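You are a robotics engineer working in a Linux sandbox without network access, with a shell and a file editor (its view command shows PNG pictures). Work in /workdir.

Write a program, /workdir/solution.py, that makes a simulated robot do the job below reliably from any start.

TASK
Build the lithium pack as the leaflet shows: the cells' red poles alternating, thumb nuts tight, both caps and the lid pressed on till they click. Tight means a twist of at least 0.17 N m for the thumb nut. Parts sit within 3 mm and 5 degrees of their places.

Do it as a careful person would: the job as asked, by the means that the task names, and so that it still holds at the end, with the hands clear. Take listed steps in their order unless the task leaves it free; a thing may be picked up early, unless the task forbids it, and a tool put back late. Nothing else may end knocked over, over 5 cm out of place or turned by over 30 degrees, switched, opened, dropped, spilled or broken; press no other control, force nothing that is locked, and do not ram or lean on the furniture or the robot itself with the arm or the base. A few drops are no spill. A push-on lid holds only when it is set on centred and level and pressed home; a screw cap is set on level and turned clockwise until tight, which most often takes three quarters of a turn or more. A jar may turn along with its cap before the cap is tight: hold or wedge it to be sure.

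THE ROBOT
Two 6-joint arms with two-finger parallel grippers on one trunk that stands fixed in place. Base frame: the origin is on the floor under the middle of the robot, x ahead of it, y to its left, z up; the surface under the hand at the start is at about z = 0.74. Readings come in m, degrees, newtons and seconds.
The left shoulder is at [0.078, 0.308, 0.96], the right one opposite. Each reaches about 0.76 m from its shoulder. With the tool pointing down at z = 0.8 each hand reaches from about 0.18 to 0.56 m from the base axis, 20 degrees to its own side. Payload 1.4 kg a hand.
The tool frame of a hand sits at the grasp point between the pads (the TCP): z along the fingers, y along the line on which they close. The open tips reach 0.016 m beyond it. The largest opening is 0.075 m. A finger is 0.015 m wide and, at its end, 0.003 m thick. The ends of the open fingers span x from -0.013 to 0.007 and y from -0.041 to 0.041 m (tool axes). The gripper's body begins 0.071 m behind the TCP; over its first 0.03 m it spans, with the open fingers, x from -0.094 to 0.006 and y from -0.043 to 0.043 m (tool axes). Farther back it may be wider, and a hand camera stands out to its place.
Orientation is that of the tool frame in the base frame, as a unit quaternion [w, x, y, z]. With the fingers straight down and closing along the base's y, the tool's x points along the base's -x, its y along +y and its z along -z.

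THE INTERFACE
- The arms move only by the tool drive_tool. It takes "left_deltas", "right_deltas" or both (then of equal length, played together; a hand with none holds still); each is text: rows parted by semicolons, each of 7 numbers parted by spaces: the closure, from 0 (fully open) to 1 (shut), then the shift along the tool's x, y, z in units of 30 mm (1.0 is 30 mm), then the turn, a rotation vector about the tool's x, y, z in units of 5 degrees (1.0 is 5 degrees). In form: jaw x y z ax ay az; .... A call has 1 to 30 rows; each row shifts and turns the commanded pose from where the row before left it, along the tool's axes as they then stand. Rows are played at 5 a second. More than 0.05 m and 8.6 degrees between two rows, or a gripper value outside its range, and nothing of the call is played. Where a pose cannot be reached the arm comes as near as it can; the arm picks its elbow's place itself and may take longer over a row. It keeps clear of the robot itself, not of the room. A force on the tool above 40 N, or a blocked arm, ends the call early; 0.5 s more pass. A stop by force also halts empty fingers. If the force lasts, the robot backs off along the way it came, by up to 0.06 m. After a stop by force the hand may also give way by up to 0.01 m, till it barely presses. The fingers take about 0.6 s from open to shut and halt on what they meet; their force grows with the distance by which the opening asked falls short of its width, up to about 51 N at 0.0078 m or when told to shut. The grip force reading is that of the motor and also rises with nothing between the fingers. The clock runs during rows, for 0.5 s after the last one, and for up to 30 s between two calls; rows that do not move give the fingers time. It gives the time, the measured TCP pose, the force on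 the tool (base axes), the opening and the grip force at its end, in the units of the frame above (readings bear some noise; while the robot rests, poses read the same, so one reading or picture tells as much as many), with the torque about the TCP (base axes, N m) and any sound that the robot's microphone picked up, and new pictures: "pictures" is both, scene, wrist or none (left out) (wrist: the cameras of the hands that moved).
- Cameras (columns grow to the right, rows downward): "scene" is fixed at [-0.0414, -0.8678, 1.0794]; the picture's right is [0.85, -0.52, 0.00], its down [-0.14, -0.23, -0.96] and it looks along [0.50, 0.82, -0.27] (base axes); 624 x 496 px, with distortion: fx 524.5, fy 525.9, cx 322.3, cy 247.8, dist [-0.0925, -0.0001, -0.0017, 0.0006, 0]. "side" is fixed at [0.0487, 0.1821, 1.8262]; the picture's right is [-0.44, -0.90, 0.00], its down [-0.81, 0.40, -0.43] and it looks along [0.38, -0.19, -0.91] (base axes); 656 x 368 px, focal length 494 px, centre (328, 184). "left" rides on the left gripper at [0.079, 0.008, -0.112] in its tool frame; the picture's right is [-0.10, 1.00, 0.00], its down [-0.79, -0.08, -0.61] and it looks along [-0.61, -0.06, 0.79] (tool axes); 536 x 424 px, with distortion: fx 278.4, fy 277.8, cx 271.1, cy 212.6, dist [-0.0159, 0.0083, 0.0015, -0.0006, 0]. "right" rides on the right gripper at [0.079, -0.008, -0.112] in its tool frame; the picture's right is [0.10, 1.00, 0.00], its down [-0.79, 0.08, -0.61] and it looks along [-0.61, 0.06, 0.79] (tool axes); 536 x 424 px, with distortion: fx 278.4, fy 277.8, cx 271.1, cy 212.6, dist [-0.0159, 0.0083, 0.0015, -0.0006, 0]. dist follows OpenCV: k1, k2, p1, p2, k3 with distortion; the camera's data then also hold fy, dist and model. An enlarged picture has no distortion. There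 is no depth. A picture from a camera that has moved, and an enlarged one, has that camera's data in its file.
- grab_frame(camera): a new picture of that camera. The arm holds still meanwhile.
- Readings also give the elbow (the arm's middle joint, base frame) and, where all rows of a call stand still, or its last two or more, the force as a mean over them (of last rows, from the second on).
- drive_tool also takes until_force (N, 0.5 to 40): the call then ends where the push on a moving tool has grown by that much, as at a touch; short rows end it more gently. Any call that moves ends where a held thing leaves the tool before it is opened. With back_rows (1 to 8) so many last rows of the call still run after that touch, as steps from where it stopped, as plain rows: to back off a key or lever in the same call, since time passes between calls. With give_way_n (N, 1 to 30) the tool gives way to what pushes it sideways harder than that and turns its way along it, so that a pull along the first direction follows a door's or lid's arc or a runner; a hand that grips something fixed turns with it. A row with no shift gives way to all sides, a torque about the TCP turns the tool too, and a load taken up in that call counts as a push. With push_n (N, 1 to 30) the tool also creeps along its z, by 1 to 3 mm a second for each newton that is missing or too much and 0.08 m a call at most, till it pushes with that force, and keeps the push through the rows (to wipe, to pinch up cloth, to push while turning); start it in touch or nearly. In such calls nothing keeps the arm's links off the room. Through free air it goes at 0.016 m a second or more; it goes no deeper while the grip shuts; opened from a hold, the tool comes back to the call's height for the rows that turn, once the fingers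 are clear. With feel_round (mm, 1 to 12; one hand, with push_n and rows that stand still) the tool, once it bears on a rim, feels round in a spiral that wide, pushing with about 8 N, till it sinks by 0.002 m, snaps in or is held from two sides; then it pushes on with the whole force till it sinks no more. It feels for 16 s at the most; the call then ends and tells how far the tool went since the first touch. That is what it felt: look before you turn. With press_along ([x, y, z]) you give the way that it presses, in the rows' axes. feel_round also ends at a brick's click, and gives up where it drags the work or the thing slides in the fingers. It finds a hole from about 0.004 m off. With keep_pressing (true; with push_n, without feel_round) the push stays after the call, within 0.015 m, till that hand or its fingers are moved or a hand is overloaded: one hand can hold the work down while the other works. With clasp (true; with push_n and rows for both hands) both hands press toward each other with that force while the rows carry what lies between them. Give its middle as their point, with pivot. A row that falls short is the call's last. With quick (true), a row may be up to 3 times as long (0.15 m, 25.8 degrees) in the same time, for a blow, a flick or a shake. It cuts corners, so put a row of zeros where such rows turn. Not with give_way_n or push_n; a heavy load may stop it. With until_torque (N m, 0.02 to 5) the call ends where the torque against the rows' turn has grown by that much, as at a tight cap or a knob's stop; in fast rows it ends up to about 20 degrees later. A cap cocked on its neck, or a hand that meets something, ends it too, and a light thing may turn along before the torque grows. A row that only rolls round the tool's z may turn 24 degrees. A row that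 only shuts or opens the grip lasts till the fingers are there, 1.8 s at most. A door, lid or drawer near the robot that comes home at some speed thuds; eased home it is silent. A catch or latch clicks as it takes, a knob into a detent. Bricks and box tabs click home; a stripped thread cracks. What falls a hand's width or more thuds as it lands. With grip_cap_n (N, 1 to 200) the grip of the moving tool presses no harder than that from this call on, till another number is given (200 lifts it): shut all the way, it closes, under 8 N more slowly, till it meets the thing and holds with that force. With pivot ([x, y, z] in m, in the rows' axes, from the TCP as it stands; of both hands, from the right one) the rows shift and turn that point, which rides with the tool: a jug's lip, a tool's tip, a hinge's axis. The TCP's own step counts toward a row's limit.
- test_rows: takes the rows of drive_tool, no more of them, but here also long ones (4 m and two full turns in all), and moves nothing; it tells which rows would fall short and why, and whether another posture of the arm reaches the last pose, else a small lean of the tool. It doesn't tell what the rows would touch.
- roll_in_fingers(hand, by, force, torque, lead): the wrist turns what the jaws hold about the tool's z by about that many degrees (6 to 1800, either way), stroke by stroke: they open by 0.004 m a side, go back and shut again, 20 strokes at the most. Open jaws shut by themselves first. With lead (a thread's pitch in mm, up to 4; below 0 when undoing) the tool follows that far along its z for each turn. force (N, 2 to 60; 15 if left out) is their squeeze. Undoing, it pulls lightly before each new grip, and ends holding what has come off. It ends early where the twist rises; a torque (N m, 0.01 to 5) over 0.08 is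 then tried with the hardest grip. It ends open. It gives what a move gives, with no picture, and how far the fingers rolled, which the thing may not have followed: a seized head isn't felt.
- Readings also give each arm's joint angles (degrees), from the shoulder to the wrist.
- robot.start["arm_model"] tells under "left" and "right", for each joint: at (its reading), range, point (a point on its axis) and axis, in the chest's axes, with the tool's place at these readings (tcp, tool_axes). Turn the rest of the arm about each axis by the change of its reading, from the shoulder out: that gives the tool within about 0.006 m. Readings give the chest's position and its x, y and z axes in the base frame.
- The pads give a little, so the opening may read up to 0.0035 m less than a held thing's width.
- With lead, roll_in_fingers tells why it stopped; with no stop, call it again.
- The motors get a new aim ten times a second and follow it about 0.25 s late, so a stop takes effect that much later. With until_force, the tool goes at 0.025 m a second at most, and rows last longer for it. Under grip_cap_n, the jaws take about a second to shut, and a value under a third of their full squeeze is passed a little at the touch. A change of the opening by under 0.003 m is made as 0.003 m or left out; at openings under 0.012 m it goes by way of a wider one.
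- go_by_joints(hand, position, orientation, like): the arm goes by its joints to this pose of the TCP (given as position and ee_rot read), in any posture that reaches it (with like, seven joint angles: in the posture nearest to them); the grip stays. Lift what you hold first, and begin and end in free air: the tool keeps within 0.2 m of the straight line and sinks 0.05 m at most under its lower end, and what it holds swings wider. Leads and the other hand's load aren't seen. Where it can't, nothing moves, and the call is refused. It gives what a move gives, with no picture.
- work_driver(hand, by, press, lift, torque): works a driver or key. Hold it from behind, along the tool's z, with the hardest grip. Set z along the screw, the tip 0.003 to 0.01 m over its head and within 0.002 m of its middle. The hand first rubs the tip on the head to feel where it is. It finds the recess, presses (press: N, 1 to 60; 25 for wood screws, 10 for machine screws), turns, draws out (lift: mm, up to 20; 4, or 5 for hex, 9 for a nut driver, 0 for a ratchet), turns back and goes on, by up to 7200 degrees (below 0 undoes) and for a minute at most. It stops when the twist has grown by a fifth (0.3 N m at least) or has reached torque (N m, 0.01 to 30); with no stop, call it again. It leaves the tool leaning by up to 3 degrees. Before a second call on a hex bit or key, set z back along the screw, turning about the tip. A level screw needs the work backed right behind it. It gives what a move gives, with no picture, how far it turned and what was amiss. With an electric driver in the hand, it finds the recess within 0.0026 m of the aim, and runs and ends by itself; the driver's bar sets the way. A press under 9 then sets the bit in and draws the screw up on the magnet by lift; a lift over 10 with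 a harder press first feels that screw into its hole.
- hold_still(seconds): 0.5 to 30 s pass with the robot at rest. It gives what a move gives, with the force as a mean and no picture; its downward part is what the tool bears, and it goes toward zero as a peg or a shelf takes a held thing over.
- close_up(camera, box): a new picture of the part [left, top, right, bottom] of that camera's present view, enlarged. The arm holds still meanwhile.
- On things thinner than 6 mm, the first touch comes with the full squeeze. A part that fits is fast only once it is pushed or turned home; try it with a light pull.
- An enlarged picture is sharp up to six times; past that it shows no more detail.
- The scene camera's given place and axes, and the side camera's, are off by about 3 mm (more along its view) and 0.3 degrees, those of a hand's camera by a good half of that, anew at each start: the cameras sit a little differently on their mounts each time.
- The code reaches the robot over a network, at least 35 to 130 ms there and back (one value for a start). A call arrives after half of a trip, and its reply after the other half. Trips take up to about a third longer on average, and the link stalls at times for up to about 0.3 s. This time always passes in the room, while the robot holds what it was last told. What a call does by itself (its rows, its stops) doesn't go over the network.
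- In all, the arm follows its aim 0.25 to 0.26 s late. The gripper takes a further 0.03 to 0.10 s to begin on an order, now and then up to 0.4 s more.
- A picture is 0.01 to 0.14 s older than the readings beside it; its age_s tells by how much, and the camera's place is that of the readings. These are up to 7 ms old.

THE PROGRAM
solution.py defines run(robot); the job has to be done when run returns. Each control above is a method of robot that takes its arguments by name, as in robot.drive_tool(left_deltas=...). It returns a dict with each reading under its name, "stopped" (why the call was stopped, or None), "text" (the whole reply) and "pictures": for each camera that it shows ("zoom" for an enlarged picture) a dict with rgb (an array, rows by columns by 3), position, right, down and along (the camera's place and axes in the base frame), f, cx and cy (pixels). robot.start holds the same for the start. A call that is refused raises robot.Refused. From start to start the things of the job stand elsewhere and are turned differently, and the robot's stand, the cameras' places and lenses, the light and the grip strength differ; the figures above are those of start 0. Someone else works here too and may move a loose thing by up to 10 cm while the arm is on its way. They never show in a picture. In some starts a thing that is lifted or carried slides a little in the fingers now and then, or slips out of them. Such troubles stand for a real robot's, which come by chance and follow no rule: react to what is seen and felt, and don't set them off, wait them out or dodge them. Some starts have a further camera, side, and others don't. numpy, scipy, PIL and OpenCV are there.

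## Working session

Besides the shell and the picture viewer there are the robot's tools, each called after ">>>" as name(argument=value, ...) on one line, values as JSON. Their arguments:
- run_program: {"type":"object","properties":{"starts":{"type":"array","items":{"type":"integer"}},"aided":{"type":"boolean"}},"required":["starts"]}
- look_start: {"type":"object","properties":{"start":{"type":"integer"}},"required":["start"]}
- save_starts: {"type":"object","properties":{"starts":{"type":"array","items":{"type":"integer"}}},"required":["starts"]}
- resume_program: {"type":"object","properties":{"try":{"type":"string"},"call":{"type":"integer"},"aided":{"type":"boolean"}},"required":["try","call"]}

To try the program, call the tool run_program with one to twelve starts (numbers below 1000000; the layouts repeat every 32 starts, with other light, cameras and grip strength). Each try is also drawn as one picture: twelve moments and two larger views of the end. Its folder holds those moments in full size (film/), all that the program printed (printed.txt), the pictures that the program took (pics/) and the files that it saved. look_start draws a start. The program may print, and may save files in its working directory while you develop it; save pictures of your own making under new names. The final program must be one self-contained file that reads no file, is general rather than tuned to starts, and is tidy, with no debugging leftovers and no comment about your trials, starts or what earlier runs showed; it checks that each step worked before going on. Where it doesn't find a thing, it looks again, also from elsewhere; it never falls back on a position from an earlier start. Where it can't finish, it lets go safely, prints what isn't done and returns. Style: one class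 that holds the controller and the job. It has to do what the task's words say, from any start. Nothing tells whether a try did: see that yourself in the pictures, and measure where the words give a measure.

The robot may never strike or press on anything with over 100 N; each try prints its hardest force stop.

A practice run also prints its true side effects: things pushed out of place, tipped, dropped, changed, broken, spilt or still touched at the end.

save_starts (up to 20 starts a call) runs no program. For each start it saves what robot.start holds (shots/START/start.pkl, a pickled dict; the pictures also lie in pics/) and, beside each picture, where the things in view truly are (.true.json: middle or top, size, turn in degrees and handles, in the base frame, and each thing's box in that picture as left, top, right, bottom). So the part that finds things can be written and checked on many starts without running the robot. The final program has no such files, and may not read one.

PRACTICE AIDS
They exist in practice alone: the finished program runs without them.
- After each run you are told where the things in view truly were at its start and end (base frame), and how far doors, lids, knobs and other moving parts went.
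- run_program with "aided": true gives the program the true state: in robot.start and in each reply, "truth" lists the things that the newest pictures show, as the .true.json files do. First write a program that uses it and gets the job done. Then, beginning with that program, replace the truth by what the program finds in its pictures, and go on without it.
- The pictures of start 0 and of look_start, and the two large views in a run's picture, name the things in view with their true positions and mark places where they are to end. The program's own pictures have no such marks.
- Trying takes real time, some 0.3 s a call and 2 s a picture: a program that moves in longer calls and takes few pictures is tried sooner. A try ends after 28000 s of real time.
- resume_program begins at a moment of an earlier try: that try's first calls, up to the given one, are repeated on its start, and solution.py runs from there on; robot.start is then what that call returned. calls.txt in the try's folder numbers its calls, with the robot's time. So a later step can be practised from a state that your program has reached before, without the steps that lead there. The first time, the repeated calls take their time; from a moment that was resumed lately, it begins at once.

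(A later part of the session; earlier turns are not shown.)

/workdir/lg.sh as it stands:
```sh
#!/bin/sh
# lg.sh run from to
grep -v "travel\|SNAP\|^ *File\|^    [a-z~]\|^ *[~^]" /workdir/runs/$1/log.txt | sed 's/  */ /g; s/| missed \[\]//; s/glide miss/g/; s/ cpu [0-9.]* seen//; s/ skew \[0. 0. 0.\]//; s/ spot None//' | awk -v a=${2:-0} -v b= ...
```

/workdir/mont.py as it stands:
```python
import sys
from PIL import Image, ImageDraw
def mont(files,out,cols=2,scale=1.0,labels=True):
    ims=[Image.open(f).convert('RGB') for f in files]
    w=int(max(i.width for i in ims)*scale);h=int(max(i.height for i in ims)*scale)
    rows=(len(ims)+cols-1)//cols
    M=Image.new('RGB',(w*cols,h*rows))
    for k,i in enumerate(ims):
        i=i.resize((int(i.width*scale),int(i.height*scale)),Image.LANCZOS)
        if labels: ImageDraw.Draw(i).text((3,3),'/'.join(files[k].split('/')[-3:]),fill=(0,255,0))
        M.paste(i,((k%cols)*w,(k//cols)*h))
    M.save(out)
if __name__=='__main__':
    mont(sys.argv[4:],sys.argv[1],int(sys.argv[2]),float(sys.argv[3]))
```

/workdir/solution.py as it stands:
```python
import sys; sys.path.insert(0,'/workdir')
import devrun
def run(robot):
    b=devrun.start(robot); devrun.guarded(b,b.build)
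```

>>> run_program(starts=[65,66,67,68,70,73,75,76,80,82,86,93])

```text
start 65: the program ran to its end; ended at 2340 s after 1302 calls; force stops 0; side effects: pack nut0 is still touched; picture: runs/039_start65/film.png
truly, at the start (base frame, m): cell case middle [0.284, 0.125, 0.774], turned 180.0 degrees; lithium cell middle [0.244, -0.002, 0.798], turned -102.0 degrees; lithium cell middle [0.223, 0.246, 0.798], turned 171.0 degrees; lithium cell middle [0.285, 0.439, 0.798], turned 52.0 degrees; lithium cell middle [0.461, 0.119, 0.798], turned -127.0 degrees; air spacer middle [0.491, 0.404, 0.779], turned -111.0 degrees; air spacer middle [0.471, 0.352, 0.779], turned -111.0 degrees; air spacer middle [0.452, 0.301, 0.779], turned -111.0 degrees; bus bar middle [0.286, -0.232, 0.747], turned 93.0 degrees; bus bar middle [0.214, -0.129, 0.747], turned 112.0 degrees; bus bar middle [0.225, -0.386, 0.747], turned 169.0 degrees; thumb nut middle [0.527, -0.006, 0.752], turned -96.0 degrees; thumb nut middle [0.52, -0.209, 0.752], turned 101.0 degrees; thumb nut middle [0.281, -0.308, 0.752], turned 80.0 degrees; thumb nut middle [0.386, 0.026, 0.752], turned -173.0 degrees; thumb nut middle [0.455, -0.104, 0.752], turned 110.0 degrees
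truly, at the end (base frame, m): cell case middle [0.286, 0.125, 0.774], turned 179.0 degrees; lithium cell middle [0.361, 0.124, 0.803], turned 180.0 degrees; lithium cell middle [0.31, 0.124, 0.803], turned -1.0 degrees; lithium cell middle [0.261, 0.125, 0.803], turned 179.0 degrees; lithium cell middle [0.211, 0.125, 0.803], turned -1.0 degrees; air spacer middle [0.236, 0.125, 0.776], turned 179.0 degrees; air spacer middle [0.286, 0.125, 0.776], turned 179.0 degrees; air spacer middle [0.336, 0.124, 0.776], turned 179.0 degrees; bus bar middle [0.285, 0.149, 0.857], turned 179.0 degrees; bus bar middle [0.335, 0.098, 0.857], turned -1.0 degrees; bus bar middle [0.236, 0.099, 0.857], turned 179.0 degrees; thumb nut middle [0.174, 0.133, 0.803], turned -71.0 degrees; thumb nut middle [0.261, 0.15, 0.864], turned -74.0 degrees; thumb nut middle [0.311, 0.15, 0.864], turned -147.0 degrees; thumb nut middle [0.361, 0.099, 0.864], turned 152.0 degrees; thumb nut middle [0.311, 0.1, 0.864], turned -1.0 degrees
Stopped, as a part is missing or out of reach. Not done: nut at (75, 25), red cap at (-75, -25), black cap at (75, -25), lid at (0, 0)

start 66: the program ran to its end; ended at 1567 s after 954 calls; force stops 0; side effects: none; picture: runs/039_start66/film.png
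truly, at the start (base frame, m): cell case middle [0.459, 0.047, 0.774], turned -89.0 degrees; lithium cell middle [0.326, 0.456, 0.798], turned -109.0 degrees; lithium cell middle [0.406, 0.311, 0.798], turned -118.0 degrees; lithium cell middle [0.32, 0.29, 0.798], turned -168.0 degrees; lithium cell middle [0.304, 0.156, 0.798], turned -16.0 degrees; air spacer middle [0.542, 0.364, 0.779], turned -100.0 degrees; air spacer middle [0.533, 0.31, 0.779], turned -100.0 degrees; air spacer middle [0.523, 0.255, 0.779], turned -100.0 degrees; bus bar middle [0.405, -0.21, 0.747], turned 25.0 degrees; bus bar middle [0.307, -0.228, 0.747], turned 3.0 degrees; bus bar middle [0.297, -0.401, 0.747], turned 33.0 degrees; thumb nut middle [0.607, 0.076, 0.752], turned 154.0 degrees; thumb nut middle [0.417, -0.276, 0.752], turned -150.0 degrees; thumb nut middle [0.557, 0.13, 0.752], turned -137.0 degrees; thumb nut middle [0.441, -0.117, 0.752], turned -164.0 degrees; thumb nut middle [0.373, -0.098, 0.752], turned 178.0 degrees
truly, at the end (base frame, m): cell case middle [0.345, 0.044, 0.774], turned -88.0 degrees; lithium cell middle [0.347, -0.03, 0.803], turned 92.0 degrees; lithium cell middle [0.346, 0.018, 0.803], turned -89.0 degrees; lithium cell middle [0.345, 0.069, 0.803], turned 92.0 degrees; lithium cell middle [0.344, 0.119, 0.803], turned -88.0 degrees; air spacer middle [0.344, 0.094, 0.776], turned -88.0 degrees; air spacer middle [0.345, 0.044, 0.776], turned -88.0 degrees; air spacer middle [0.346, -0.006, 0.776], turned -88.0 degrees; bus bar middle [0.369, 0.095, 0.857], turned 91.0 degrees; bus bar middle [0.373, -0.005, 0.857], turned 92.0 degrees; bus bar middle [0.32, 0.042, 0.857], turned 92.0 degrees; thumb nut middle [0.372, -0.03, 0.864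], turned -158.0 degrees; thumb nut middle [0.32, 0.069, 0.864], turned 7.0 degrees; thumb nut middle [0.37, 0.07, 0.864], turned 23.0 degrees; thumb nut middle [0.371, 0.02, 0.864], turned -6.0 degrees; thumb nut middle [0.368, 0.12, 0.864], turned -144.0 degrees

start 67: the program ran to its end; ended at 1516 s after 982 calls; force stops 0; side effects: none; picture: runs/039_start67/film.png
truly, at the start (base frame, m): cell case middle [0.521, 0.017, 0.774], turned -100.0 degrees; lithium cell middle [0.542, 0.179, 0.798], turned -66.0 degrees; lithium cell middle [0.36, 0.255, 0.798], turned 103.0 degrees; lithium cell middle [0.543, 0.476, 0.798], turned -39.0 degrees; lithium cell middle [0.372, 0.405, 0.798], turned -162.0 degrees; air spacer middle [0.529, 0.38, 0.779], turned -85.0 degrees; air spacer middle [0.533, 0.326, 0.779], turned -85.0 degrees; air spacer middle [0.538, 0.271, 0.779], turned -85.0 degrees; bus bar middle [0.343, -0.092, 0.747], turned -27.0 degrees; bus bar middle [0.419, -0.515, 0.747], turned -129.0 degrees; bus bar middle [0.293, -0.396, 0.747], turned -170.0 degrees; thumb nut middle [0.419, 0.167, 0.752], turned 12.0 degrees; thumb nut middle [0.486, -0.165, 0.752], turned -9.0 degrees; thumb nut middle [0.439, -0.19, 0.752], turned 100.0 degrees; thumb nut middle [0.291, -0.267, 0.752], turned -121.0 degrees; thumb nut middle [0.639, -0.217, 0.752], turned 49.0 degrees
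truly, at the end (base frame, m): cell case middle [0.341, 0.0, 0.774], turned -101.0 degrees; lithium cell middle [0.336, -0.025, 0.803], turned -101.0 degrees; lithium cell middle [0.346, 0.024, 0.803], turned 79.0 degrees; lithium cell middle [0.327, -0.072, 0.803], turned 79.0 degrees; lithium cell middle [0.355, 0.073, 0.803], turned -101.0 degrees; air spacer middle [0.351, 0.049, 0.776], turned -101.0 degrees; air spacer middle [0.341, 0.0, 0.776], turned -101.0 degrees; air spacer middle [0.331, -0.049, 0.776], turned -101.0 degrees; bus bar middle [0.356, -0.054, 0.857], turned 79.0 degrees; bus bar middle [0.374, 0.045, 0.857], turned -100.0 degrees; bus bar middle [0.316, 0.005, 0.857], turned -101.0 degrees; thumb nut middle [0.379, 0.069, 0.864], turned -110.0 degrees; thumb nut middle [0.37, 0.02, 0.864], turned 147.0 degrees; thumb nut middle [0.321, 0.03, 0.864], turned -116.0 degrees; thumb nut middle [0.312, -0.019, 0.864], turned -2.0 degrees; thumb nut middle [0.361, -0.029, 0.864], turned -62.0 degrees

start 68: the program ran to its end; ended at 1554 s after 1012 calls; force stops 0; side effects: none; picture: runs/039_start68/film.png
truly, at the start (base frame, m): cell case middle [0.34, 0.124, 0.774], turned 70.0 degrees; lithium cell middle [0.456, 0.495, 0.798], turned -79.0 degrees; lithium cell middle [0.308, 0.318, 0.798], turned 81.0 degrees; lithium cell middle [0.206, 0.313, 0.798], turned 18.0 degrees; lithium cell middle [0.233, 0.504, 0.798], turned -110.0 degrees; air spacer middle [0.508, 0.41, 0.779], turned -91.0 degrees; air spacer middle [0.507, 0.355, 0.779], turned -91.0 degrees; air spacer middle [0.506, 0.3, 0.779], turned -91.0 degrees; bus bar middle [0.342, -0.136, 0.747], turned 106.0 degrees; bus bar middle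 [0.274, -0.342, 0.747], turned 121.0 degrees; bus bar middle [0.206, -0.175, 0.747], turned 94.0 degrees; thumb nut middle [0.237, -0.11, 0.752], turned 97.0 degrees; thumb nut middle [0.292, -0.201, 0.752], turned 111.0 degrees; thumb nut middle [0.362, -0.039, 0.752], turned -112.0 degrees; thumb nut middle [0.269, -0.043, 0.752], turned -66.0 degrees; thumb nut middle [0.183, -0.047, 0.752], turned -47.0 degrees
truly, at the end (base frame, m): cell case middle [0.34, 0.124, 0.774], turned 70.0 degrees; lithium cell middle [0.332, 0.1, 0.803], turned -110.0 degrees; lithium cell middle [0.316, 0.054, 0.803], turned 70.0 degrees; lithium cell middle [0.365, 0.195, 0.803], turned -110.0 degrees; lithium cell middle [0.349, 0.147, 0.803], turned 70.0 degrees; air spacer middle [0.358, 0.171, 0.776], turned -110.0 degrees; air spacer middle [0.323, 0.077, 0.776], turned -110.0 degrees; air spacer middle [0.34, 0.124, 0.776], turned -110.0 degrees; bus bar middle [0.301, 0.085, 0.857], turned -109.0 degrees; bus bar middle [0.333, 0.179, 0.857], turned -108.0 degrees; bus bar middle [0.365, 0.115, 0.857], turned -111.0 degrees; thumb nut middle [0.291, 0.062, 0.864], turned -34.0 degrees; thumb nut middle [0.342, 0.203, 0.864], turned -105.0 degrees; thumb nut middle [0.308, 0.109, 0.864], turned 138.0 degrees; thumb nut middle [0.355, 0.092, 0.864], turned -105.0 degrees; thumb nut middle [0.325, 0.156, 0.864], turned -158.0 degrees

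start 70: the program ran to its end; ended at 1585 s after 966 calls; force stops 0; side effects: none; picture: runs/039_start70/film.png
truly, at the start (base frame, m): cell case middle [0.389, 0.156, 0.774], turned 178.0 degrees; lithium cell middle [0.529, 0.549, 0.798], turned -70.0 degrees; lithium cell middle [0.359, 0.263, 0.798], turned -75.0 degrees; lithium cell middle [0.424, 0.556, 0.798], turned -70.0 degrees; lithium cell middle [0.379, 0.393, 0.798], turned 105.0 degrees; air spacer middle [0.598, 0.387, 0.779], turned -111.0 degrees; air spacer middle [0.579, 0.335, 0.779], turned -111.0 degrees; air spacer middle [0.56, 0.284, 0.779], turned -111.0 degrees; bus bar middle [0.651, -0.027, 0.747], turned -100.0 degrees; bus bar middle [0.438, 0.013, 0.747], turned -112.0 degrees; bus bar middle [0.338, -0.321, 0.747], turned 93.0 degrees; thumb nut middle [0.542, 0.077, 0.752], turned 153.0 degrees; thumb nut middle [0.572, -0.298, 0.752], turned 121.0 degrees; thumb nut middle [0.533, -0.005, 0.752], turned -163.0 degrees; thumb nut middle [0.329, -0.004, 0.752], turned -15.0 degrees; thumb nut middle [0.353, -0.244, 0.752], turned -6.0 degrees
truly, at the end (base frame, m): cell case middle [0.389, 0.156, 0.774], turned 178.0 degrees; lithium cell middle [0.315, 0.159, 0.803], turned -2.0 degrees; lithium cell middle [0.365, 0.157, 0.803], turned 178.0 degrees; lithium cell middle [0.415, 0.155, 0.803], turned -2.0 degrees; lithium cell middle [0.465, 0.153, 0.803], turned 178.0 degrees; air spacer middle [0.339, 0.157, 0.776], turned 178.0 degrees; air spacer middle [0.389, 0.156, 0.776], turned 178.0 degrees; air spacer middle [0.439, 0.155, 0.776], turned 178.0 degrees; bus bar middle [0.392, 0.182, 0.857], turned -2.0 degrees; bus bar middle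 [0.439, 0.129, 0.857], turned 178.0 degrees; bus bar middle [0.34, 0.132, 0.857], turned 178.0 degrees; thumb nut middle [0.415, 0.18, 0.864], turned -108.0 degrees; thumb nut middle [0.313, 0.134, 0.864], turned 27.0 degrees; thumb nut middle [0.363, 0.132, 0.864], turned 118.0 degrees; thumb nut middle [0.413, 0.13, 0.864], turned -51.0 degrees; thumb nut middle [0.365, 0.182, 0.864], turned 36.0 degrees

start 73: the program ran to its end; ended at 1716 s after 1040 calls; force stops 0; side effects: none; picture: runs/039_start73/film.png
truly, at the start (base frame, m): cell case middle [0.399, 0.124, 0.774], turned -81.0 degrees; lithium cell middle [0.363, 0.319, 0.798], turned 130.0 degrees; lithium cell middle [0.252, -0.026, 0.798], turned 174.0 degrees; lithium cell middle [0.347, 0.455, 0.798], turned 101.0 degrees; lithium cell middle [0.543, 0.214, 0.798], turned 49.0 degrees; air spacer middle [0.482, 0.438, 0.779], turned -63.0 degrees; air spacer middle [0.507, 0.389, 0.779], turned -63.0 degrees; air spacer middle [0.532, 0.34, 0.779], turned -63.0 degrees; bus bar middle [0.555, -0.021, 0.747], turned 93.0 degrees; bus bar middle [0.278, -0.457, 0.747], turned -2.0 degrees; bus bar middle [0.497, -0.445, 0.747], turned 170.0 degrees; thumb nut middle [0.455, -0.107, 0.752], turned 15.0 degrees; thumb nut middle [0.56, 0.095, 0.752], turned -85.0 degrees; thumb nut middle [0.354, -0.149, 0.752], turned -102.0 degrees; thumb nut middle [0.3, -0.127, 0.752], turned -1.0 degrees; thumb nut middle [0.39, -0.34, 0.752], turned 2.0 degrees
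truly, at the end (base frame, m): cell case middle [0.297, 0.034, 0.774], turned -82.0 degrees; lithium cell middle [0.301, 0.008, 0.803], turned -82.0 degrees; lithium cell middle [0.287, 0.107, 0.803], turned -82.0 degrees; lithium cell middle [0.294, 0.058, 0.803], turned 98.0 degrees; lithium cell middle [0.307, -0.041, 0.803], turned 98.0 degrees; air spacer middle [0.29, 0.083, 0.776], turned -82.0 degrees; air spacer middle [0.297, 0.034, 0.776], turned -82.0 degrees; air spacer middle [0.305, -0.016, 0.776], turned -82.0 degrees; bus bar middle [0.329, -0.012, 0.857], turned 98.0 degrees; bus bar middle [0.315, 0.086, 0.857], turned 98.0 degrees; bus bar middle [0.272, 0.028, 0.857], turned -82.0 degrees; thumb nut middle [0.276, 0.005, 0.864], turned 89.0 degrees; thumb nut middle [0.325, 0.012, 0.864], turned 53.0 degrees; thumb nut middle [0.269, 0.055, 0.864], turned 37.0 degrees; thumb nut middle [0.311, 0.111, 0.864], turned 65.0 degrees; thumb nut middle [0.318, 0.062, 0.864], turned 163.0 degrees

start 75: the program ran to its end; ended at 1521 s after 991 calls; force stops 0; side effects: none; picture: runs/039_start75/film.png
truly, at the start (base frame, m): cell case middle [0.404, -0.115, 0.774], turned -116.0 degrees; lithium cell middle [0.198, 0.176, 0.798], turned 159.0 degrees; lithium cell middle [0.295, 0.229, 0.798], turned -17.0 degrees; lithium cell middle [0.399, 0.351, 0.798], turned -59.0 degrees; lithium cell middle [0.258, 0.072, 0.798], turned 135.0 degrees; air spacer middle [0.442, 0.258, 0.779], turned -101.0 degrees; air spacer middle [0.432, 0.204, 0.779], turned -101.0 degrees; air spacer middle [0.422, 0.15, 0.779], turned -101.0 degrees; bus bar middle [0.31, -0.413, 0.747], turned -177.0 degrees; bus bar middle [0.355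, -0.562, 0.747], turned 67.0 degrees; bus bar middle [0.24, -0.546, 0.747], turned 105.0 degrees; thumb nut middle [0.348, 0.06, 0.752], turned -61.0 degrees; thumb nut middle [0.293, -0.617, 0.752], turned 25.0 degrees; thumb nut middle [0.398, -0.276, 0.752], turned 64.0 degrees; thumb nut middle [0.207, -0.192, 0.752], turned -143.0 degrees; thumb nut middle [0.228, -0.261, 0.752], turned -84.0 degrees
truly, at the end (base frame, m): cell case middle [0.404, -0.115, 0.774], turned -116.0 degrees; lithium cell middle [0.371, -0.181, 0.803], turned 64.0 degrees; lithium cell middle [0.393, -0.136, 0.803], turned -116.0 degrees; lithium cell middle [0.437, -0.047, 0.803], turned -117.0 degrees; lithium cell middle [0.416, -0.092, 0.803], turned 64.0 degrees; air spacer middle [0.426, -0.07, 0.776], turned -116.0 degrees; air spacer middle [0.381, -0.159, 0.776], turned -116.0 degrees; air spacer middle [0.404, -0.115, 0.776], turned -116.0 degrees; bus bar middle [0.448, -0.081, 0.857], turned -115.0 degrees; bus bar middle [0.406, -0.169, 0.857], turned 65.0 degrees; bus bar middle [0.383, -0.103, 0.857], turned 63.0 degrees; thumb nut middle [0.415, -0.148, 0.864], turned -32.0 degrees; thumb nut middle [0.392, -0.081, 0.864], turned 131.0 degrees; thumb nut middle [0.437, -0.103, 0.864], turned 160.0 degrees; thumb nut middle [0.393, -0.193, 0.864], turned -87.0 degrees; thumb nut middle [0.459, -0.059, 0.864], turned -73.0 degrees

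start 76: the program ran to its end; ended at 1593 s after 1013 calls; force stops 0; side effects: none; picture: runs/039_start76/film.png
truly, at the start (base frame, m): cell case middle [0.463, 0.06, 0.774], turned 131.0 degrees; lithium cell middle [0.592, 0.318, 0.798], turned 3.0 degrees; lithium cell middle [0.31, 0.305, 0.798], turned -24.0 degrees; lithium cell middle [0.29, 0.419, 0.798], turned -163.0 degrees; lithium cell middle [0.288, 0.151, 0.798], turned 1.0 degrees; air spacer middle [0.46, 0.383, 0.779], turned -69.0 degrees; air spacer middle [0.479, 0.331, 0.779], turned -69.0 degrees; air spacer middle [0.499, 0.28, 0.779], turned -69.0 degrees; bus bar middle [0.35, -0.302, 0.747], turned 3.0 degrees; bus bar middle [0.529, -0.429, 0.747], turned -37.0 degrees; bus bar middle [0.352, -0.374, 0.747], turned 104.0 degrees; thumb nut middle [0.27, 0.007, 0.752], turned -127.0 degrees; thumb nut middle [0.445, -0.169, 0.752], turned -47.0 degrees; thumb nut middle [0.242, 0.072, 0.752], turned -41.0 degrees; thumb nut middle [0.254, -0.427, 0.752], turned -160.0 degrees; thumb nut middle [0.26, -0.241, 0.752], turned -177.0 degrees
truly, at the end (base frame, m): cell case middle [0.35, 0.075, 0.774], turned 108.0 degrees; lithium cell middle [0.327, 0.146, 0.803], turned -72.0 degrees; lithium cell middle [0.343, 0.099, 0.803], turned 108.0 degrees; lithium cell middle [0.359, 0.051, 0.803], turned -72.0 degrees; lithium cell middle [0.374, 0.004, 0.803], turned 108.0 degrees; air spacer middle [0.35, 0.075, 0.776], turned -72.0 degrees; air spacer middle [0.366, 0.027, 0.776], turned -72.0 degrees; air spacer middle [0.335, 0.123, 0.776], turned -72.0 degrees; bus bar middle [0.312, 0.115, 0.857], turned 109.0 degrees; bus bar middle [0.374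, 0.083, 0.857], turned -71.0 degrees; bus bar middle [0.342, 0.019, 0.857], turned 108.0 degrees; thumb nut middle [0.35, -0.004, 0.864], turned -166.0 degrees; thumb nut middle [0.319, 0.091, 0.864], turned -141.0 degrees; thumb nut middle [0.334, 0.044, 0.864], turned -74.0 degrees; thumb nut middle [0.303, 0.139, 0.864], turned 46.0 degrees; thumb nut middle [0.366, 0.107, 0.864], turned 147.0 degrees

start 80: the program ran to its end; ended at 1677 s after 1034 calls; force stops 0; side effects: none; picture: runs/039_start80/film.png
truly, at the start (base frame, m): cell case middle [0.448, -0.11, 0.774], turned -86.0 degrees; lithium cell middle [0.598, -0.026, 0.798], turned 117.0 degrees; lithium cell middle [0.694, 0.192, 0.798], turned -28.0 degrees; lithium cell middle [0.367, 0.063, 0.798], turned -135.0 degrees; lithium cell middle [0.332, 0.298, 0.798], turned 139.0 degrees; air spacer middle [0.552, 0.233, 0.779], turned -111.0 degrees; air spacer middle [0.533, 0.181, 0.779], turned -111.0 degrees; air spacer middle [0.513, 0.13, 0.779], turned -111.0 degrees; bus bar middle [0.334, -0.133, 0.747], turned -146.0 degrees; bus bar middle [0.522, -0.252, 0.747], turned -172.0 degrees; bus bar middle [0.379, -0.421, 0.747], turned -76.0 degrees; thumb nut middle [0.353, -0.604, 0.752], turned 63.0 degrees; thumb nut middle [0.336, -0.034, 0.752], turned -113.0 degrees; thumb nut middle [0.293, -0.315, 0.752], turned 74.0 degrees; thumb nut middle [0.278, -0.362, 0.752], turned -174.0 degrees; thumb nut middle [0.439, -0.553, 0.752], turned -65.0 degrees
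truly, at the end (base frame, m): cell case middle [0.327, -0.11, 0.774], turned -86.0 degrees; lithium cell middle [0.325, -0.085, 0.803], turned 94.0 degrees; lithium cell middle [0.333, -0.186, 0.803], turned 94.0 degrees; lithium cell middle [0.321, -0.036, 0.803], turned -86.0 degrees; lithium cell middle [0.328, -0.135, 0.803], turned -86.0 degrees; air spacer middle [0.331, -0.161, 0.776], turned -86.0 degrees; air spacer middle [0.326, -0.111, 0.776], turned -86.0 degrees; air spacer middle [0.324, -0.061, 0.776], turned -86.0 degrees; bus bar middle [0.302, -0.111, 0.857], turned -87.0 degrees; bus bar middle [0.347, -0.059, 0.857], turned 96.0 degrees; bus bar middle [0.355, -0.158, 0.857], turned -84.0 degrees; thumb nut middle [0.346, -0.034, 0.864], turned 132.0 degrees; thumb nut middle [0.357, -0.183, 0.864], turned -63.0 degrees; thumb nut middle [0.354, -0.134, 0.864], turned -156.0 degrees; thumb nut middle [0.304, -0.137, 0.864], turned -44.0 degrees; thumb nut middle [0.3, -0.087, 0.864], turned 68.0 degrees

start 82: the program ran to its end; ended at 1687 s after 1071 calls; force stops 0; side effects: none; picture: runs/039_start82/film.png
truly, at the start (base frame, m): cell case middle [0.551, 0.082, 0.774], turned -8.0 degrees; lithium cell middle [0.551, 0.461, 0.798], turned 123.0 degrees; lithium cell middle [0.409, 0.485, 0.798], turned 50.0 degrees; lithium cell middle [0.474, 0.275, 0.798], turned -169.0 degrees; lithium cell middle [0.395, 0.389, 0.798], turned -66.0 degrees; air spacer middle [0.608, 0.322, 0.779], turned -91.0 degrees; air spacer middle [0.607, 0.267, 0.779], turned -91.0 degrees; air spacer middle [0.606, 0.212, 0.779], turned -91.0 degrees; bus bar middle [0.363, 0.008, 0.747], turned -179.0 degrees; bus bar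 middle [0.564, -0.188, 0.747], turned 35.0 degrees; bus bar middle [0.431, -0.419, 0.747], turned -164.0 degrees; thumb nut middle [0.513, -0.544, 0.752], turned 13.0 degrees; thumb nut middle [0.419, -0.515, 0.752], turned 46.0 degrees; thumb nut middle [0.455, -0.093, 0.752], turned -134.0 degrees; thumb nut middle [0.526, -0.248, 0.752], turned -104.0 degrees; thumb nut middle [0.581, -0.112, 0.752], turned -1.0 degrees
truly, at the end (base frame, m): cell case middle [0.389, 0.169, 0.774], turned -76.0 degrees; lithium cell middle [0.408, 0.096, 0.803], turned 104.0 degrees; lithium cell middle [0.383, 0.193, 0.803], turned 104.0 degrees; lithium cell middle [0.37, 0.242, 0.803], turned -76.0 degrees; lithium cell middle [0.394, 0.145, 0.803], turned -76.0 degrees; air spacer middle [0.376, 0.218, 0.776], turned -76.0 degrees; air spacer middle [0.388, 0.169, 0.776], turned -76.0 degrees; air spacer middle [0.401, 0.121, 0.776], turned -76.0 degrees; bus bar middle [0.401, 0.224, 0.857], turned -75.0 degrees; bus bar middle [0.364, 0.163, 0.857], turned 103.0 degrees; bus bar middle [0.425, 0.125, 0.857], turned -75.0 degrees; thumb nut middle [0.419, 0.151, 0.864], turned 97.0 degrees; thumb nut middle [0.371, 0.139, 0.864], turned -38.0 degrees; thumb nut middle [0.394, 0.248, 0.864], turned -98.0 degrees; thumb nut middle [0.407, 0.2, 0.864], turned -38.0 degrees; thumb nut middle [0.358, 0.187, 0.864], turned 71.0 degrees

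start 86: the program ran to its end; ended at 1618 s after 1050 calls; force stops 0; side effects: none; picture: runs/039_start86/film.png
truly, at the start (base frame, m): cell case middle [0.548, 0.042, 0.774], turned -98.0 degrees; lithium cell middle [0.289, 0.345, 0.798], turned -5.0 degrees; lithium cell middle [0.437, 0.224, 0.798], turned 16.0 degrees; lithium cell middle [0.408, 0.45, 0.798], turned -78.0 degrees; lithium cell middle [0.298, 0.123, 0.798], turned -14.0 degrees; air spacer middle [0.557, 0.377, 0.779], turned -74.0 degrees; air spacer middle [0.573, 0.324, 0.779], turned -74.0 degrees; air spacer middle [0.588, 0.271, 0.779], turned -74.0 degrees; bus bar middle [0.322, -0.378, 0.747], turned 148.0 degrees; bus bar middle [0.427, 0.117, 0.747], turned -48.0 degrees; bus bar middle [0.448, -0.371, 0.747], turned -89.0 degrees; thumb nut middle [0.33, -0.186, 0.752], turned -110.0 degrees; thumb nut middle [0.558, -0.127, 0.752], turned -127.0 degrees; thumb nut middle [0.468, -0.128, 0.752], turned 18.0 degrees; thumb nut middle [0.366, -0.255, 0.752], turned -39.0 degrees; thumb nut middle [0.314, -0.254, 0.752], turned 136.0 degrees
truly, at the end (base frame, m): cell case middle [0.387, 0.056, 0.774], turned -105.0 degrees; lithium cell middle [0.381, 0.032, 0.803], turned -105.0 degrees; lithium cell middle [0.394, 0.079, 0.803], turned 75.0 degrees; lithium cell middle [0.407, 0.129, 0.803], turned -105.0 degrees; lithium cell middle [0.368, -0.017, 0.803], turned 75.0 degrees; air spacer middle [0.4, 0.104, 0.776], turned -105.0 degrees; air spacer middle [0.387, 0.056, 0.776], turned -105.0 degrees; air spacer middle [0.375, 0.008, 0.776], turned -105.0 degrees; bus bar middle [0.399, 0.001, 0.857], turned -104.0 degrees; bus bar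 middle [0.425, 0.097, 0.857], turned 75.0 degrees; bus bar middle [0.362, 0.062, 0.857], turned -105.0 degrees; thumb nut middle [0.418, 0.074, 0.864], turned 0.0 degrees; thumb nut middle [0.392, -0.023, 0.864], turned 37.0 degrees; thumb nut middle [0.356, 0.038, 0.864], turned 166.0 degrees; thumb nut middle [0.405, 0.025, 0.864], turned -91.0 degrees; thumb nut middle [0.369, 0.087, 0.864], turned -173.0 degrees

start 93: the program ran to its end; ended at 1897 s after 1233 calls; force stops 0; side effects: none; picture: runs/039_start93/film.png
truly, at the start (base frame, m): cell case middle [0.576, 0.053, 0.774], turned -105.0 degrees; lithium cell middle [0.723, -0.089, 0.798], turned -176.0 degrees; lithium cell middle [0.478, 0.29, 0.798], turned 21.0 degrees; lithium cell middle [0.506, 0.396, 0.798], turned 28.0 degrees; lithium cell middle [0.392, 0.228, 0.798], turned -144.0 degrees; air spacer middle [0.702, 0.347, 0.779], turned -85.0 degrees; air spacer middle [0.706, 0.292, 0.779], turned -85.0 degrees; air spacer middle [0.711, 0.237, 0.779], turned -85.0 degrees; bus bar middle [0.417, -0.053, 0.747], turned -110.0 degrees; bus bar middle [0.514, -0.438, 0.747], turned 160.0 degrees; bus bar middle [0.481, -0.156, 0.747], turned -141.0 degrees; thumb nut middle [0.466, -0.247, 0.752], turned 37.0 degrees; thumb nut middle [0.395, 0.126, 0.752], turned 134.0 degrees; thumb nut middle [0.525, -0.254, 0.752], turned 5.0 degrees; thumb nut middle [0.541, -0.349, 0.752], turned 174.0 degrees; thumb nut middle [0.605, -0.145, 0.752], turned -57.0 degrees
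truly, at the end (base frame, m): cell case middle [0.413, -0.171, 0.774], turned -90.0 degrees; lithium cell middle [0.414, -0.246, 0.803], turned 90.0 degrees; lithium cell middle [0.414, -0.196, 0.803], turned -90.0 degrees; lithium cell middle [0.414, -0.145, 0.803], turned 90.0 degrees; lithium cell middle [0.414, -0.096, 0.803], turned -90.0 degrees; air spacer middle [0.414, -0.121, 0.776], turned -90.0 degrees; air spacer middle [0.414, -0.171, 0.776], turned 90.0 degrees; air spacer middle [0.414, -0.221, 0.776], turned 90.0 degrees; bus bar middle [0.44, -0.12, 0.857], turned -89.0 degrees; bus bar middle [0.439, -0.222, 0.857], turned 90.0 degrees; bus bar middle [0.388, -0.17, 0.857], turned -91.0 degrees; thumb nut middle [0.388, -0.196, 0.864], turned 156.0 degrees; thumb nut middle [0.438, -0.196, 0.864], turned -115.0 degrees; thumb nut middle [0.388, -0.146, 0.864], turned 127.0 degrees; thumb nut middle [0.438, -0.146, 0.864], turned -90.0 degrees; thumb nut middle [0.438, -0.246, 0.864], turned 109.0 degrees
```

```bash
cd /workdir; cp pack.py solution.py; cat ev.py; python3 ev.py 039_start{65,66,67,68,70,73,75,76,80,82,86,93} | cut -c1-220
```

```text
"""events of runs: troubles, stops, rim landings, slides"""
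import sys,re,numpy as np
for run in sys.argv[1:]:
    print('==',run); last=None; ctx=''; prev=None; rep=0; out=[]
    for l in open(f'/workdir/runs/{run}/log.txt'):
        w=l.split()
        if len(w)<3: continue
        t=re.sub(r'\s+',' ',l.strip())
        if w[2] in('take','insert','set_down','fasten'):
            m=re.search(r'(left|right) (.*?)( tilt (-?\d+).*)?$',t); ctx=f'{w[2]} {m[1][0]} {m[2]} t{m[4]}'
            if w[2]=='take': last=None
        e=None
        if w[2]=='TROUBLE': e=' '.join(w[3:])
        elif w[2]=='!' and 'torque grew' not in l and 'snap' not in l: e=t.split('} ',1)[1][:110]
        elif w[2]=='LANDED' and 'RIM' in l: e=' '.join(w[3:])
        elif w[2]=='INSPECT' and w[-1]=='False': e=' '.join(w[2:])
        elif w[2]=='look' and 'in hand' in l:
            v=np.array(l.split('in hand')[1].strip(' []\n').split(),float)
            d=v-(0 if last is None else last); last=v
            if abs(d[:3]).max()>2.2 or abs(d[3:]).max()>3.5: e='slide %s'%v.tolist()
        elif 'Error' in l and w[0].endswith('Error:'): e=t
        if e:
            if (e,ctx)==prev: out[-1]+=' +'
            else: out.append(f'{w[0]} [{ctx}] {e}')
            prev=(e,ctx)
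    print('\n'.join(out))
== 039_start65
435 [take l nut 15 t0] slide [0.3, -0.1, 2.6, 0.0, 0.1, -0.0]
784 [take r nut 16 t0] slide [-0.1, -0.0, 2.3, 0.0, -0.3, 0.0]
801 [fasten r nut at (75, 25) tNone] the nut is not where it should be
801 [fasten r nut at (75, 25) tNone] INSPECT nut at (75, 25) [ 0.4 -4.3 4.7 0. ] False False
807 [take l nut 16 t0] the nut is not where it should be
807 [take l nut 16 t0] INSPECT nut at (75, 25) [ 0.5 -4.2 4.7 0. ] False False
811 [take l nut 16 t0] the nut is not where it should be
1201 [take l nut 16 t90] things have moved round the nut
1205 [take l nut 16 t90] the nut is not where it should be
== 039_start66
604 [insert r nut 17 t0] nut [-1.2 0.7 6.3] tilt 0.5 RIM
894 [insert r black cap 20 t0] black cap [-2.7 1.7 9.7] tilt 0.6 RIM
== 039_start67
727 [take r nut 18 t0] slide [0.4, 0.0, -3.6, -0.0, 0.3, 0.0]
827 [insert r nut 17 t0] nut [-1.4 0.1 7.7] tilt 0.8 RIM
== 039_start68
432 [insert l nut 16 t0] nut [-1.2 -2.2 7.8] tilt 0.7 RIM
716 [insert l nut 13 t0] nut [-0.8 -1.9 8.4] tilt 0.9 RIM
837 [insert l nut 18 t0] nut [ 0.7 -3.4 9.2] tilt 0.6 RIM
958 [insert l black cap 20 t0] black cap [-0.1 -2.1 11.6] tilt 0.5 RIM
== 039_start70

== 039_start73
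184 [insert l spacer 9 t10] slide [0.2, -0.1, 2.1, -0.2, -1.7, 0.1]
649 [take r nut 17 t0] slide [-1.4, -0.0, -3.6, 0.0, -0.6, 0.0]
959 [insert r black cap 20 t0] black cap [-1.4 1. 9.3] tilt 0.5 RIM
992 [take r lid 6 t10] stopped in row 4 (right hand): the held thing left the tool []
992 [take r lid 6 t10] stopped in row 4 (right hand): the held thing left the tool; the commanded pose is now the measured one
== 039_start75
303 [take r bar 11 t0] the bar is not where it should be
803 [take r nut 14 t0] the nut is not where it should be
838 [insert r nut 14 t0] nut [-0.8 1.2 7.3] tilt 0.4 RIM
949 [insert r black cap 20 t0] black cap [-0.9 0.6 9.6] tilt 0.7 RIM
== 039_start76
377 [insert r nut 14 t0] nut [ 1.2 -2. 7.5] tilt 0.7 RIM
454 [insert l nut 13 t0] nut [-2.3 -0.9 7.4] tilt 1.1 RIM
== 039_start80
198 [take r cell 3 t0] stopped in row 7 (right hand): the held thing left the tool []
198 [take r cell 3 t0] stopped in row 7 (right hand): the held thing left the tool; the commanded pose is now the measured one
276 [set_down r cell 4 t40] slide [3.2, 0.1, 4.1, 0.0, -1.9, -0.1]
460 [insert r nut 18 t0] nut [-0.5 1.6 8. ] tilt 0.5 RIM
471 [insert r nut 18 t0] nut [-0.3 1. 8.2] tilt 0.7 RIM
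477 [insert r nut 18 t0] nut [-0.6 -1.9 7.7] tilt 1.0 RIM
555 [insert r nut 16 t0] nut [-0.8 0.3 7.4] tilt 0.4 RIM
843 [insert r nut 15 t0] nut [-0.9 1. 7.1] tilt 0.2 RIM
995 [take r lid 6 t10] stopped in row 5 (right hand): the held thing left the tool []
995 [take r lid 6 t10] stopped in row 5 (right hand): the held thing left the tool; the commanded pose is now the measured one
== 039_start82
76 [take l spacer 8 t20] slide [1.4, -0.1, 2.8, 0.1, -0.4, -0.2]
346 [insert l nut 13 t0] nut [0. 0.9 7.1] tilt 0.3 RIM
351 [insert l nut 13 t0] nut [1.1 1.4 7.7] tilt 0.5 RIM
546 [take l nut 18 t0] slide [1.4, 0.0, -2.3, 0.0, 0.2, -0.0]
551 [insert l nut 18 t0] nut [0. 1.1 7.8] tilt 0.8 RIM
568 [insert l nut 18 t0] nut [ 0.3 -0.1 7.8] tilt 0.9 RIM
674 [insert l nut 15 t0] nut [0.8 0.7 7.7] tilt 0.7 RIM
755 [take r nut 16 t0] slide [0.1, -0.0, -2.9, 0.0, 0.3, -0.0]
841 [take r nut 17 t40] things have moved round the nut
== 039_start86
835 [insert r nut 18 t0] nut [-1.1 0.4 6.3] tilt 0.8 RIM
1009 [insert r lid 6 t30] lid [-4.7 0.8 7.7] tilt 1.2 RIM
1028 [insert r lid 6 t30] lid [-0.5 0.7 10.6] tilt 0.8 RIM
== 039_start93
226 [take l spacer 9 t45] slide [1.1, 0.4, 2.3, -0.2, 0.6, 0.4]
863 [insert r nut 14 t0] nut [ 0.7 -0.6 7. ] tilt 0.2 RIM
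```

View /workdir/runs/039_start65/film.png

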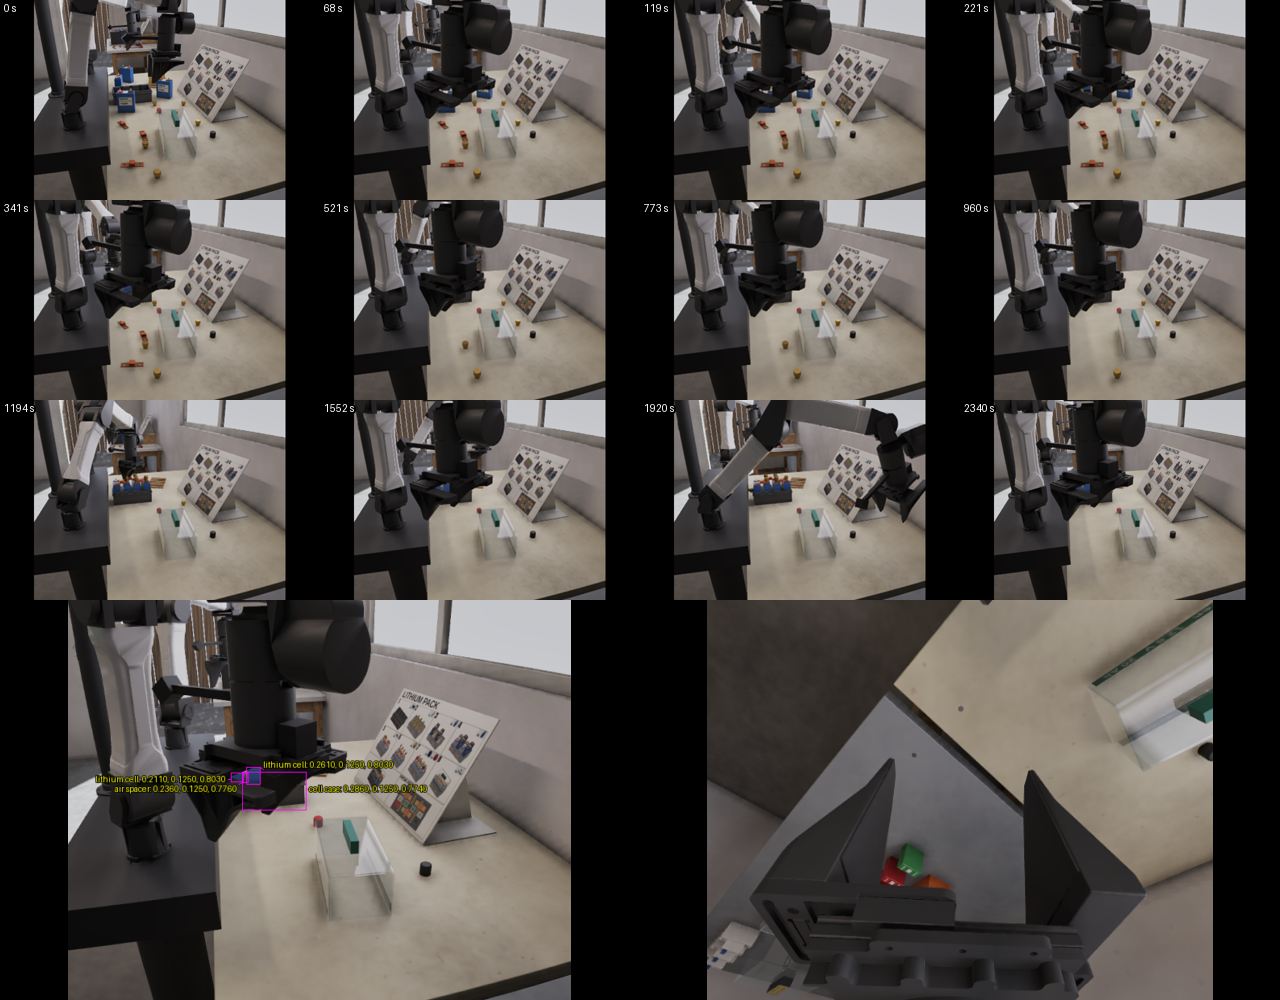

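```bash
cd /workdir; ./lg.sh 039_start65 776 830 210; ls runs/039_start65/ov | awk -F. '$1>780 && $1<830' | tr '\n' ' '
```

```text
 776 1331.1 g [4.2 3.2 4.4] [ 0.7 0.1 -0.1] F [-8.5 -6.7 1. ] z 35.3
 777 1332.0 g [-1.8 -1.8 -5.8] [-0.5 -0.4 -0. ] F [10.3 8.3 -2.9] z 25.1
 778 1332.8 g [ 0.9 -1. 0.8] [-0.1 0.2 0.1] F [ 4. 2.9 -0.7] z 31.7
 779 1333.7 g [ 0.8 -1.1 0.6] [-0.1 0.2 0.1] F [ 2.4 2.5 -0.1] z 31.5
 780 1334.7 g [-0.7 -1.2 -1.1] [-0. 0. 0.] F [10.7 7.9 -1.3] z 29.9
 781 1334.7 look right nut16 rack1  
 782 1336.0 jaws 0.0 -> 20.5 49.7
 782 1336.0 lift right 0.021
 783 1337.3 g [-3.1 -2. -5.4] [-0.6 -0.3 0.1] F [-1. 0.3 -1.7] z 12.8
 784 1337.3 look right redcap19 nut16 rack1  in hand [-0.1 -0. 2.3 0. -0.3 0. ]
 784 1337.3 insert [right nut 16 tilt 0 g1 cost 3.6] nut at (75, 25)
 787 1347.0 look right redcap19 nut16 nut14 bar12 cell5 cell4 cell3 cell2 case0  in hand [-0.1 -0. 2.2 0. -0.2 0. ]
 787 1347.0 line_up right case 0+nut 16 0.0006 
 788 1348.6 g [ 0.5 -0.7 -2.4] [ 0.1 -0. -0. ] F [-0.5 0.5 0.8] z 123.9
 789 1349.5 g [-0.2 -0.6 -2. ] [0.2 0. 0. ] F [1.1 1. 0. ] z 124.3
 790 1349.5 look right redcap19 nut18 nut16 bar12 cell5 cell4 cell3 case0  in hand [-0.1 -0. 2.2 0. -0.2 0. ]
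 791 1351.0 g [ 0.1 -0.3 0.7] [ 0.2 -0. -0.1] F [1.8 5.6 0.9] z 127.0
 792 1351.0 look right redcap19 nut18 nut16 bar12 cell5 cell4 cell3 case0  in hand [-0.1 -0. 2.1 0. -0.2 0. ]
 793 1353.2 g [0.3 0.5 7.3] [-0.4 -0.2 0. ] F [3.9 8.9 3.5] z 115.6
 793 1353.2 LANDED nut [-0.3 -0.5 3.3] tilt 0.4 in
 794 1354.1 g [-0.3 0.5 6.1] [-0.5 -0.1 0. ] F [0.5 1.7 1.5] z 115.4
 794 1354.1 fasten right nut at (75, 25)
 795 1356.7 swing -59 Mz 0.02 nut [ 76.1 20.8 115.3]
 795 1356.7 release right case 0
 795 1356.7 bear right 0
 797 1358.7 jaws 31.5 -> 31.2 0.1
 799 1367.2 swing 221 Mz -0.02 nut [ 75.7 21.1 116.8]
 799 1367.2 line_up right nut 16 0.0015
 800 1367.2 look right nut18 nut17 bar12 bar11 spacer8 cell5 cell4 case0 | missed ['nut 16'] 
 801 1367.2 look right nut18 nut17 bar12 bar11 spacer8 cell5 cell4 case0 | missed ['nut 16'] 
 801 1367.2 TROUBLE the nut is not where it should be
 801 1367.2 recover
 801 1367.2 search 
 801 1367.2 fill nut at (75, 25)
 801 1367.2 INSPECT nut at (75, 25) [ 0.4 -4.3 4.7 0. ] False False
 801 1367.2 take [left nut 16 tilt 0 g1 cost 0.0]
 804 1379.7 jaws 31.5 -> 31.0 0.0
 806 1386.2 look left redcap19 nut18 nut17 nut15 bar12 bar11 bar10 spacer9 spacer8 cell5 cell4 cell3 case0 | missed ['nut 16'] 
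 807 1386.2 look left redcap19 nut18 nut17 nut15 bar12 bar11 bar10 spacer9 spacer8 cell5 cell4 cell3 case0 | missed ['nut 16'] 
 807 1386.2 TROUBLE the nut is not where it should be
 807 1386.2 recover
 807 1386.2 search 
 807 1386.2 fill nut at (75, 25)
 807 1386.2 INSPECT nut at (75, 25) [ 0.5 -4.2 4.7 0. ] False False
 807 1386.2 take [left nut 16 tilt 0 g1 cost 0.0]
 808 1388.4 jaws 31.5 -> 31.0 0.1
 810 1390.0 look left blackcap20 redcap19 nut18 nut17 nut15 nut14 nut13 bar12 bar11 bar10 spacer9 spacer8 cell5 cell4 cell3 cell2 case0 | missed ['nut 16'] 
 811 1390.0 look left blackcap20 redcap19 nut18 nut17 nut15 nut14 nut13 bar12 bar11 bar10 spacer9 spacer8 cell5 cell4 cell3 cell2 case0 | missed ['nut 16'] 
 811 1390.0 forget nut 16
 811 1390.0 TROUBLE the nut is not where it should be
 811 1390.0 recover
 811 1390.0 search nut 16
 811 1390.0 look_at 
 814 1401.4 jaws 75.0 -> 74.6 0.1
 816 1401.4 forget nut 16
 816 1401.4 look left redcap19 nut18 nut17 nut15 nut14 bar12 bar11 bar10 cell5 cell4 cell3 case0 nut16 | missed ['nut 16'] 
 816 1401.4 look_at 
 818 1406.4 jaws 75.0 -> 74.6 0.0
 819 1406.4 look left redcap19 nut18 nut17 nut15 nut14 bar12 bar11 bar10 cell5 cell4 cell3 cell2 case0 | missed ['nut 16'] 
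 819 1406.4 look_at 
 821 1410.3 jaws 75.0 -> 74.6 0.0
 822 1410.3 look left redcap19 nut17 nut14 bar11 cell5 cell4 cell3 cell2 case0 | missed ['nut 16'] 
 822 1410.3 look_at 
 824 1413.9 jaws 75.0 -> 74.6 0.1
 825 1413.9 look left redcap19 nut18 nut17 nut15 nut14 nut13 bar12 bar11 bar10 lid6 cell5 cell4 cell3 cell2 rack1 case0 | missed ['nut 16'] 
 825 1413.9 look_at 
 827 1417.6 jaws 75.0 -> 74.6 0.1
 828 1417.6 look left blackcap20 nut18 nut17 bar12 bar11 cell5 cell4 case0 | missed ['nut 16'] 
 828 1417.6 look_at 
0781.jpg 0784.jpg 0787.jpg 0790.jpg 0792.jpg 0800.jpg 0801.jpg 0806.jpg 0807.jpg 0810.jpg 0811.jpg 0816.jpg 0819.jpg 0822.jpg 0825.jpg 0828.jpg 
```

```bash
cd /workdir; python3 mont.py tmp/a.png 2 0.95 runs/039_start65/ov/0{781,784,787,790,792,800}.jpg
```

```text
(no output)
```

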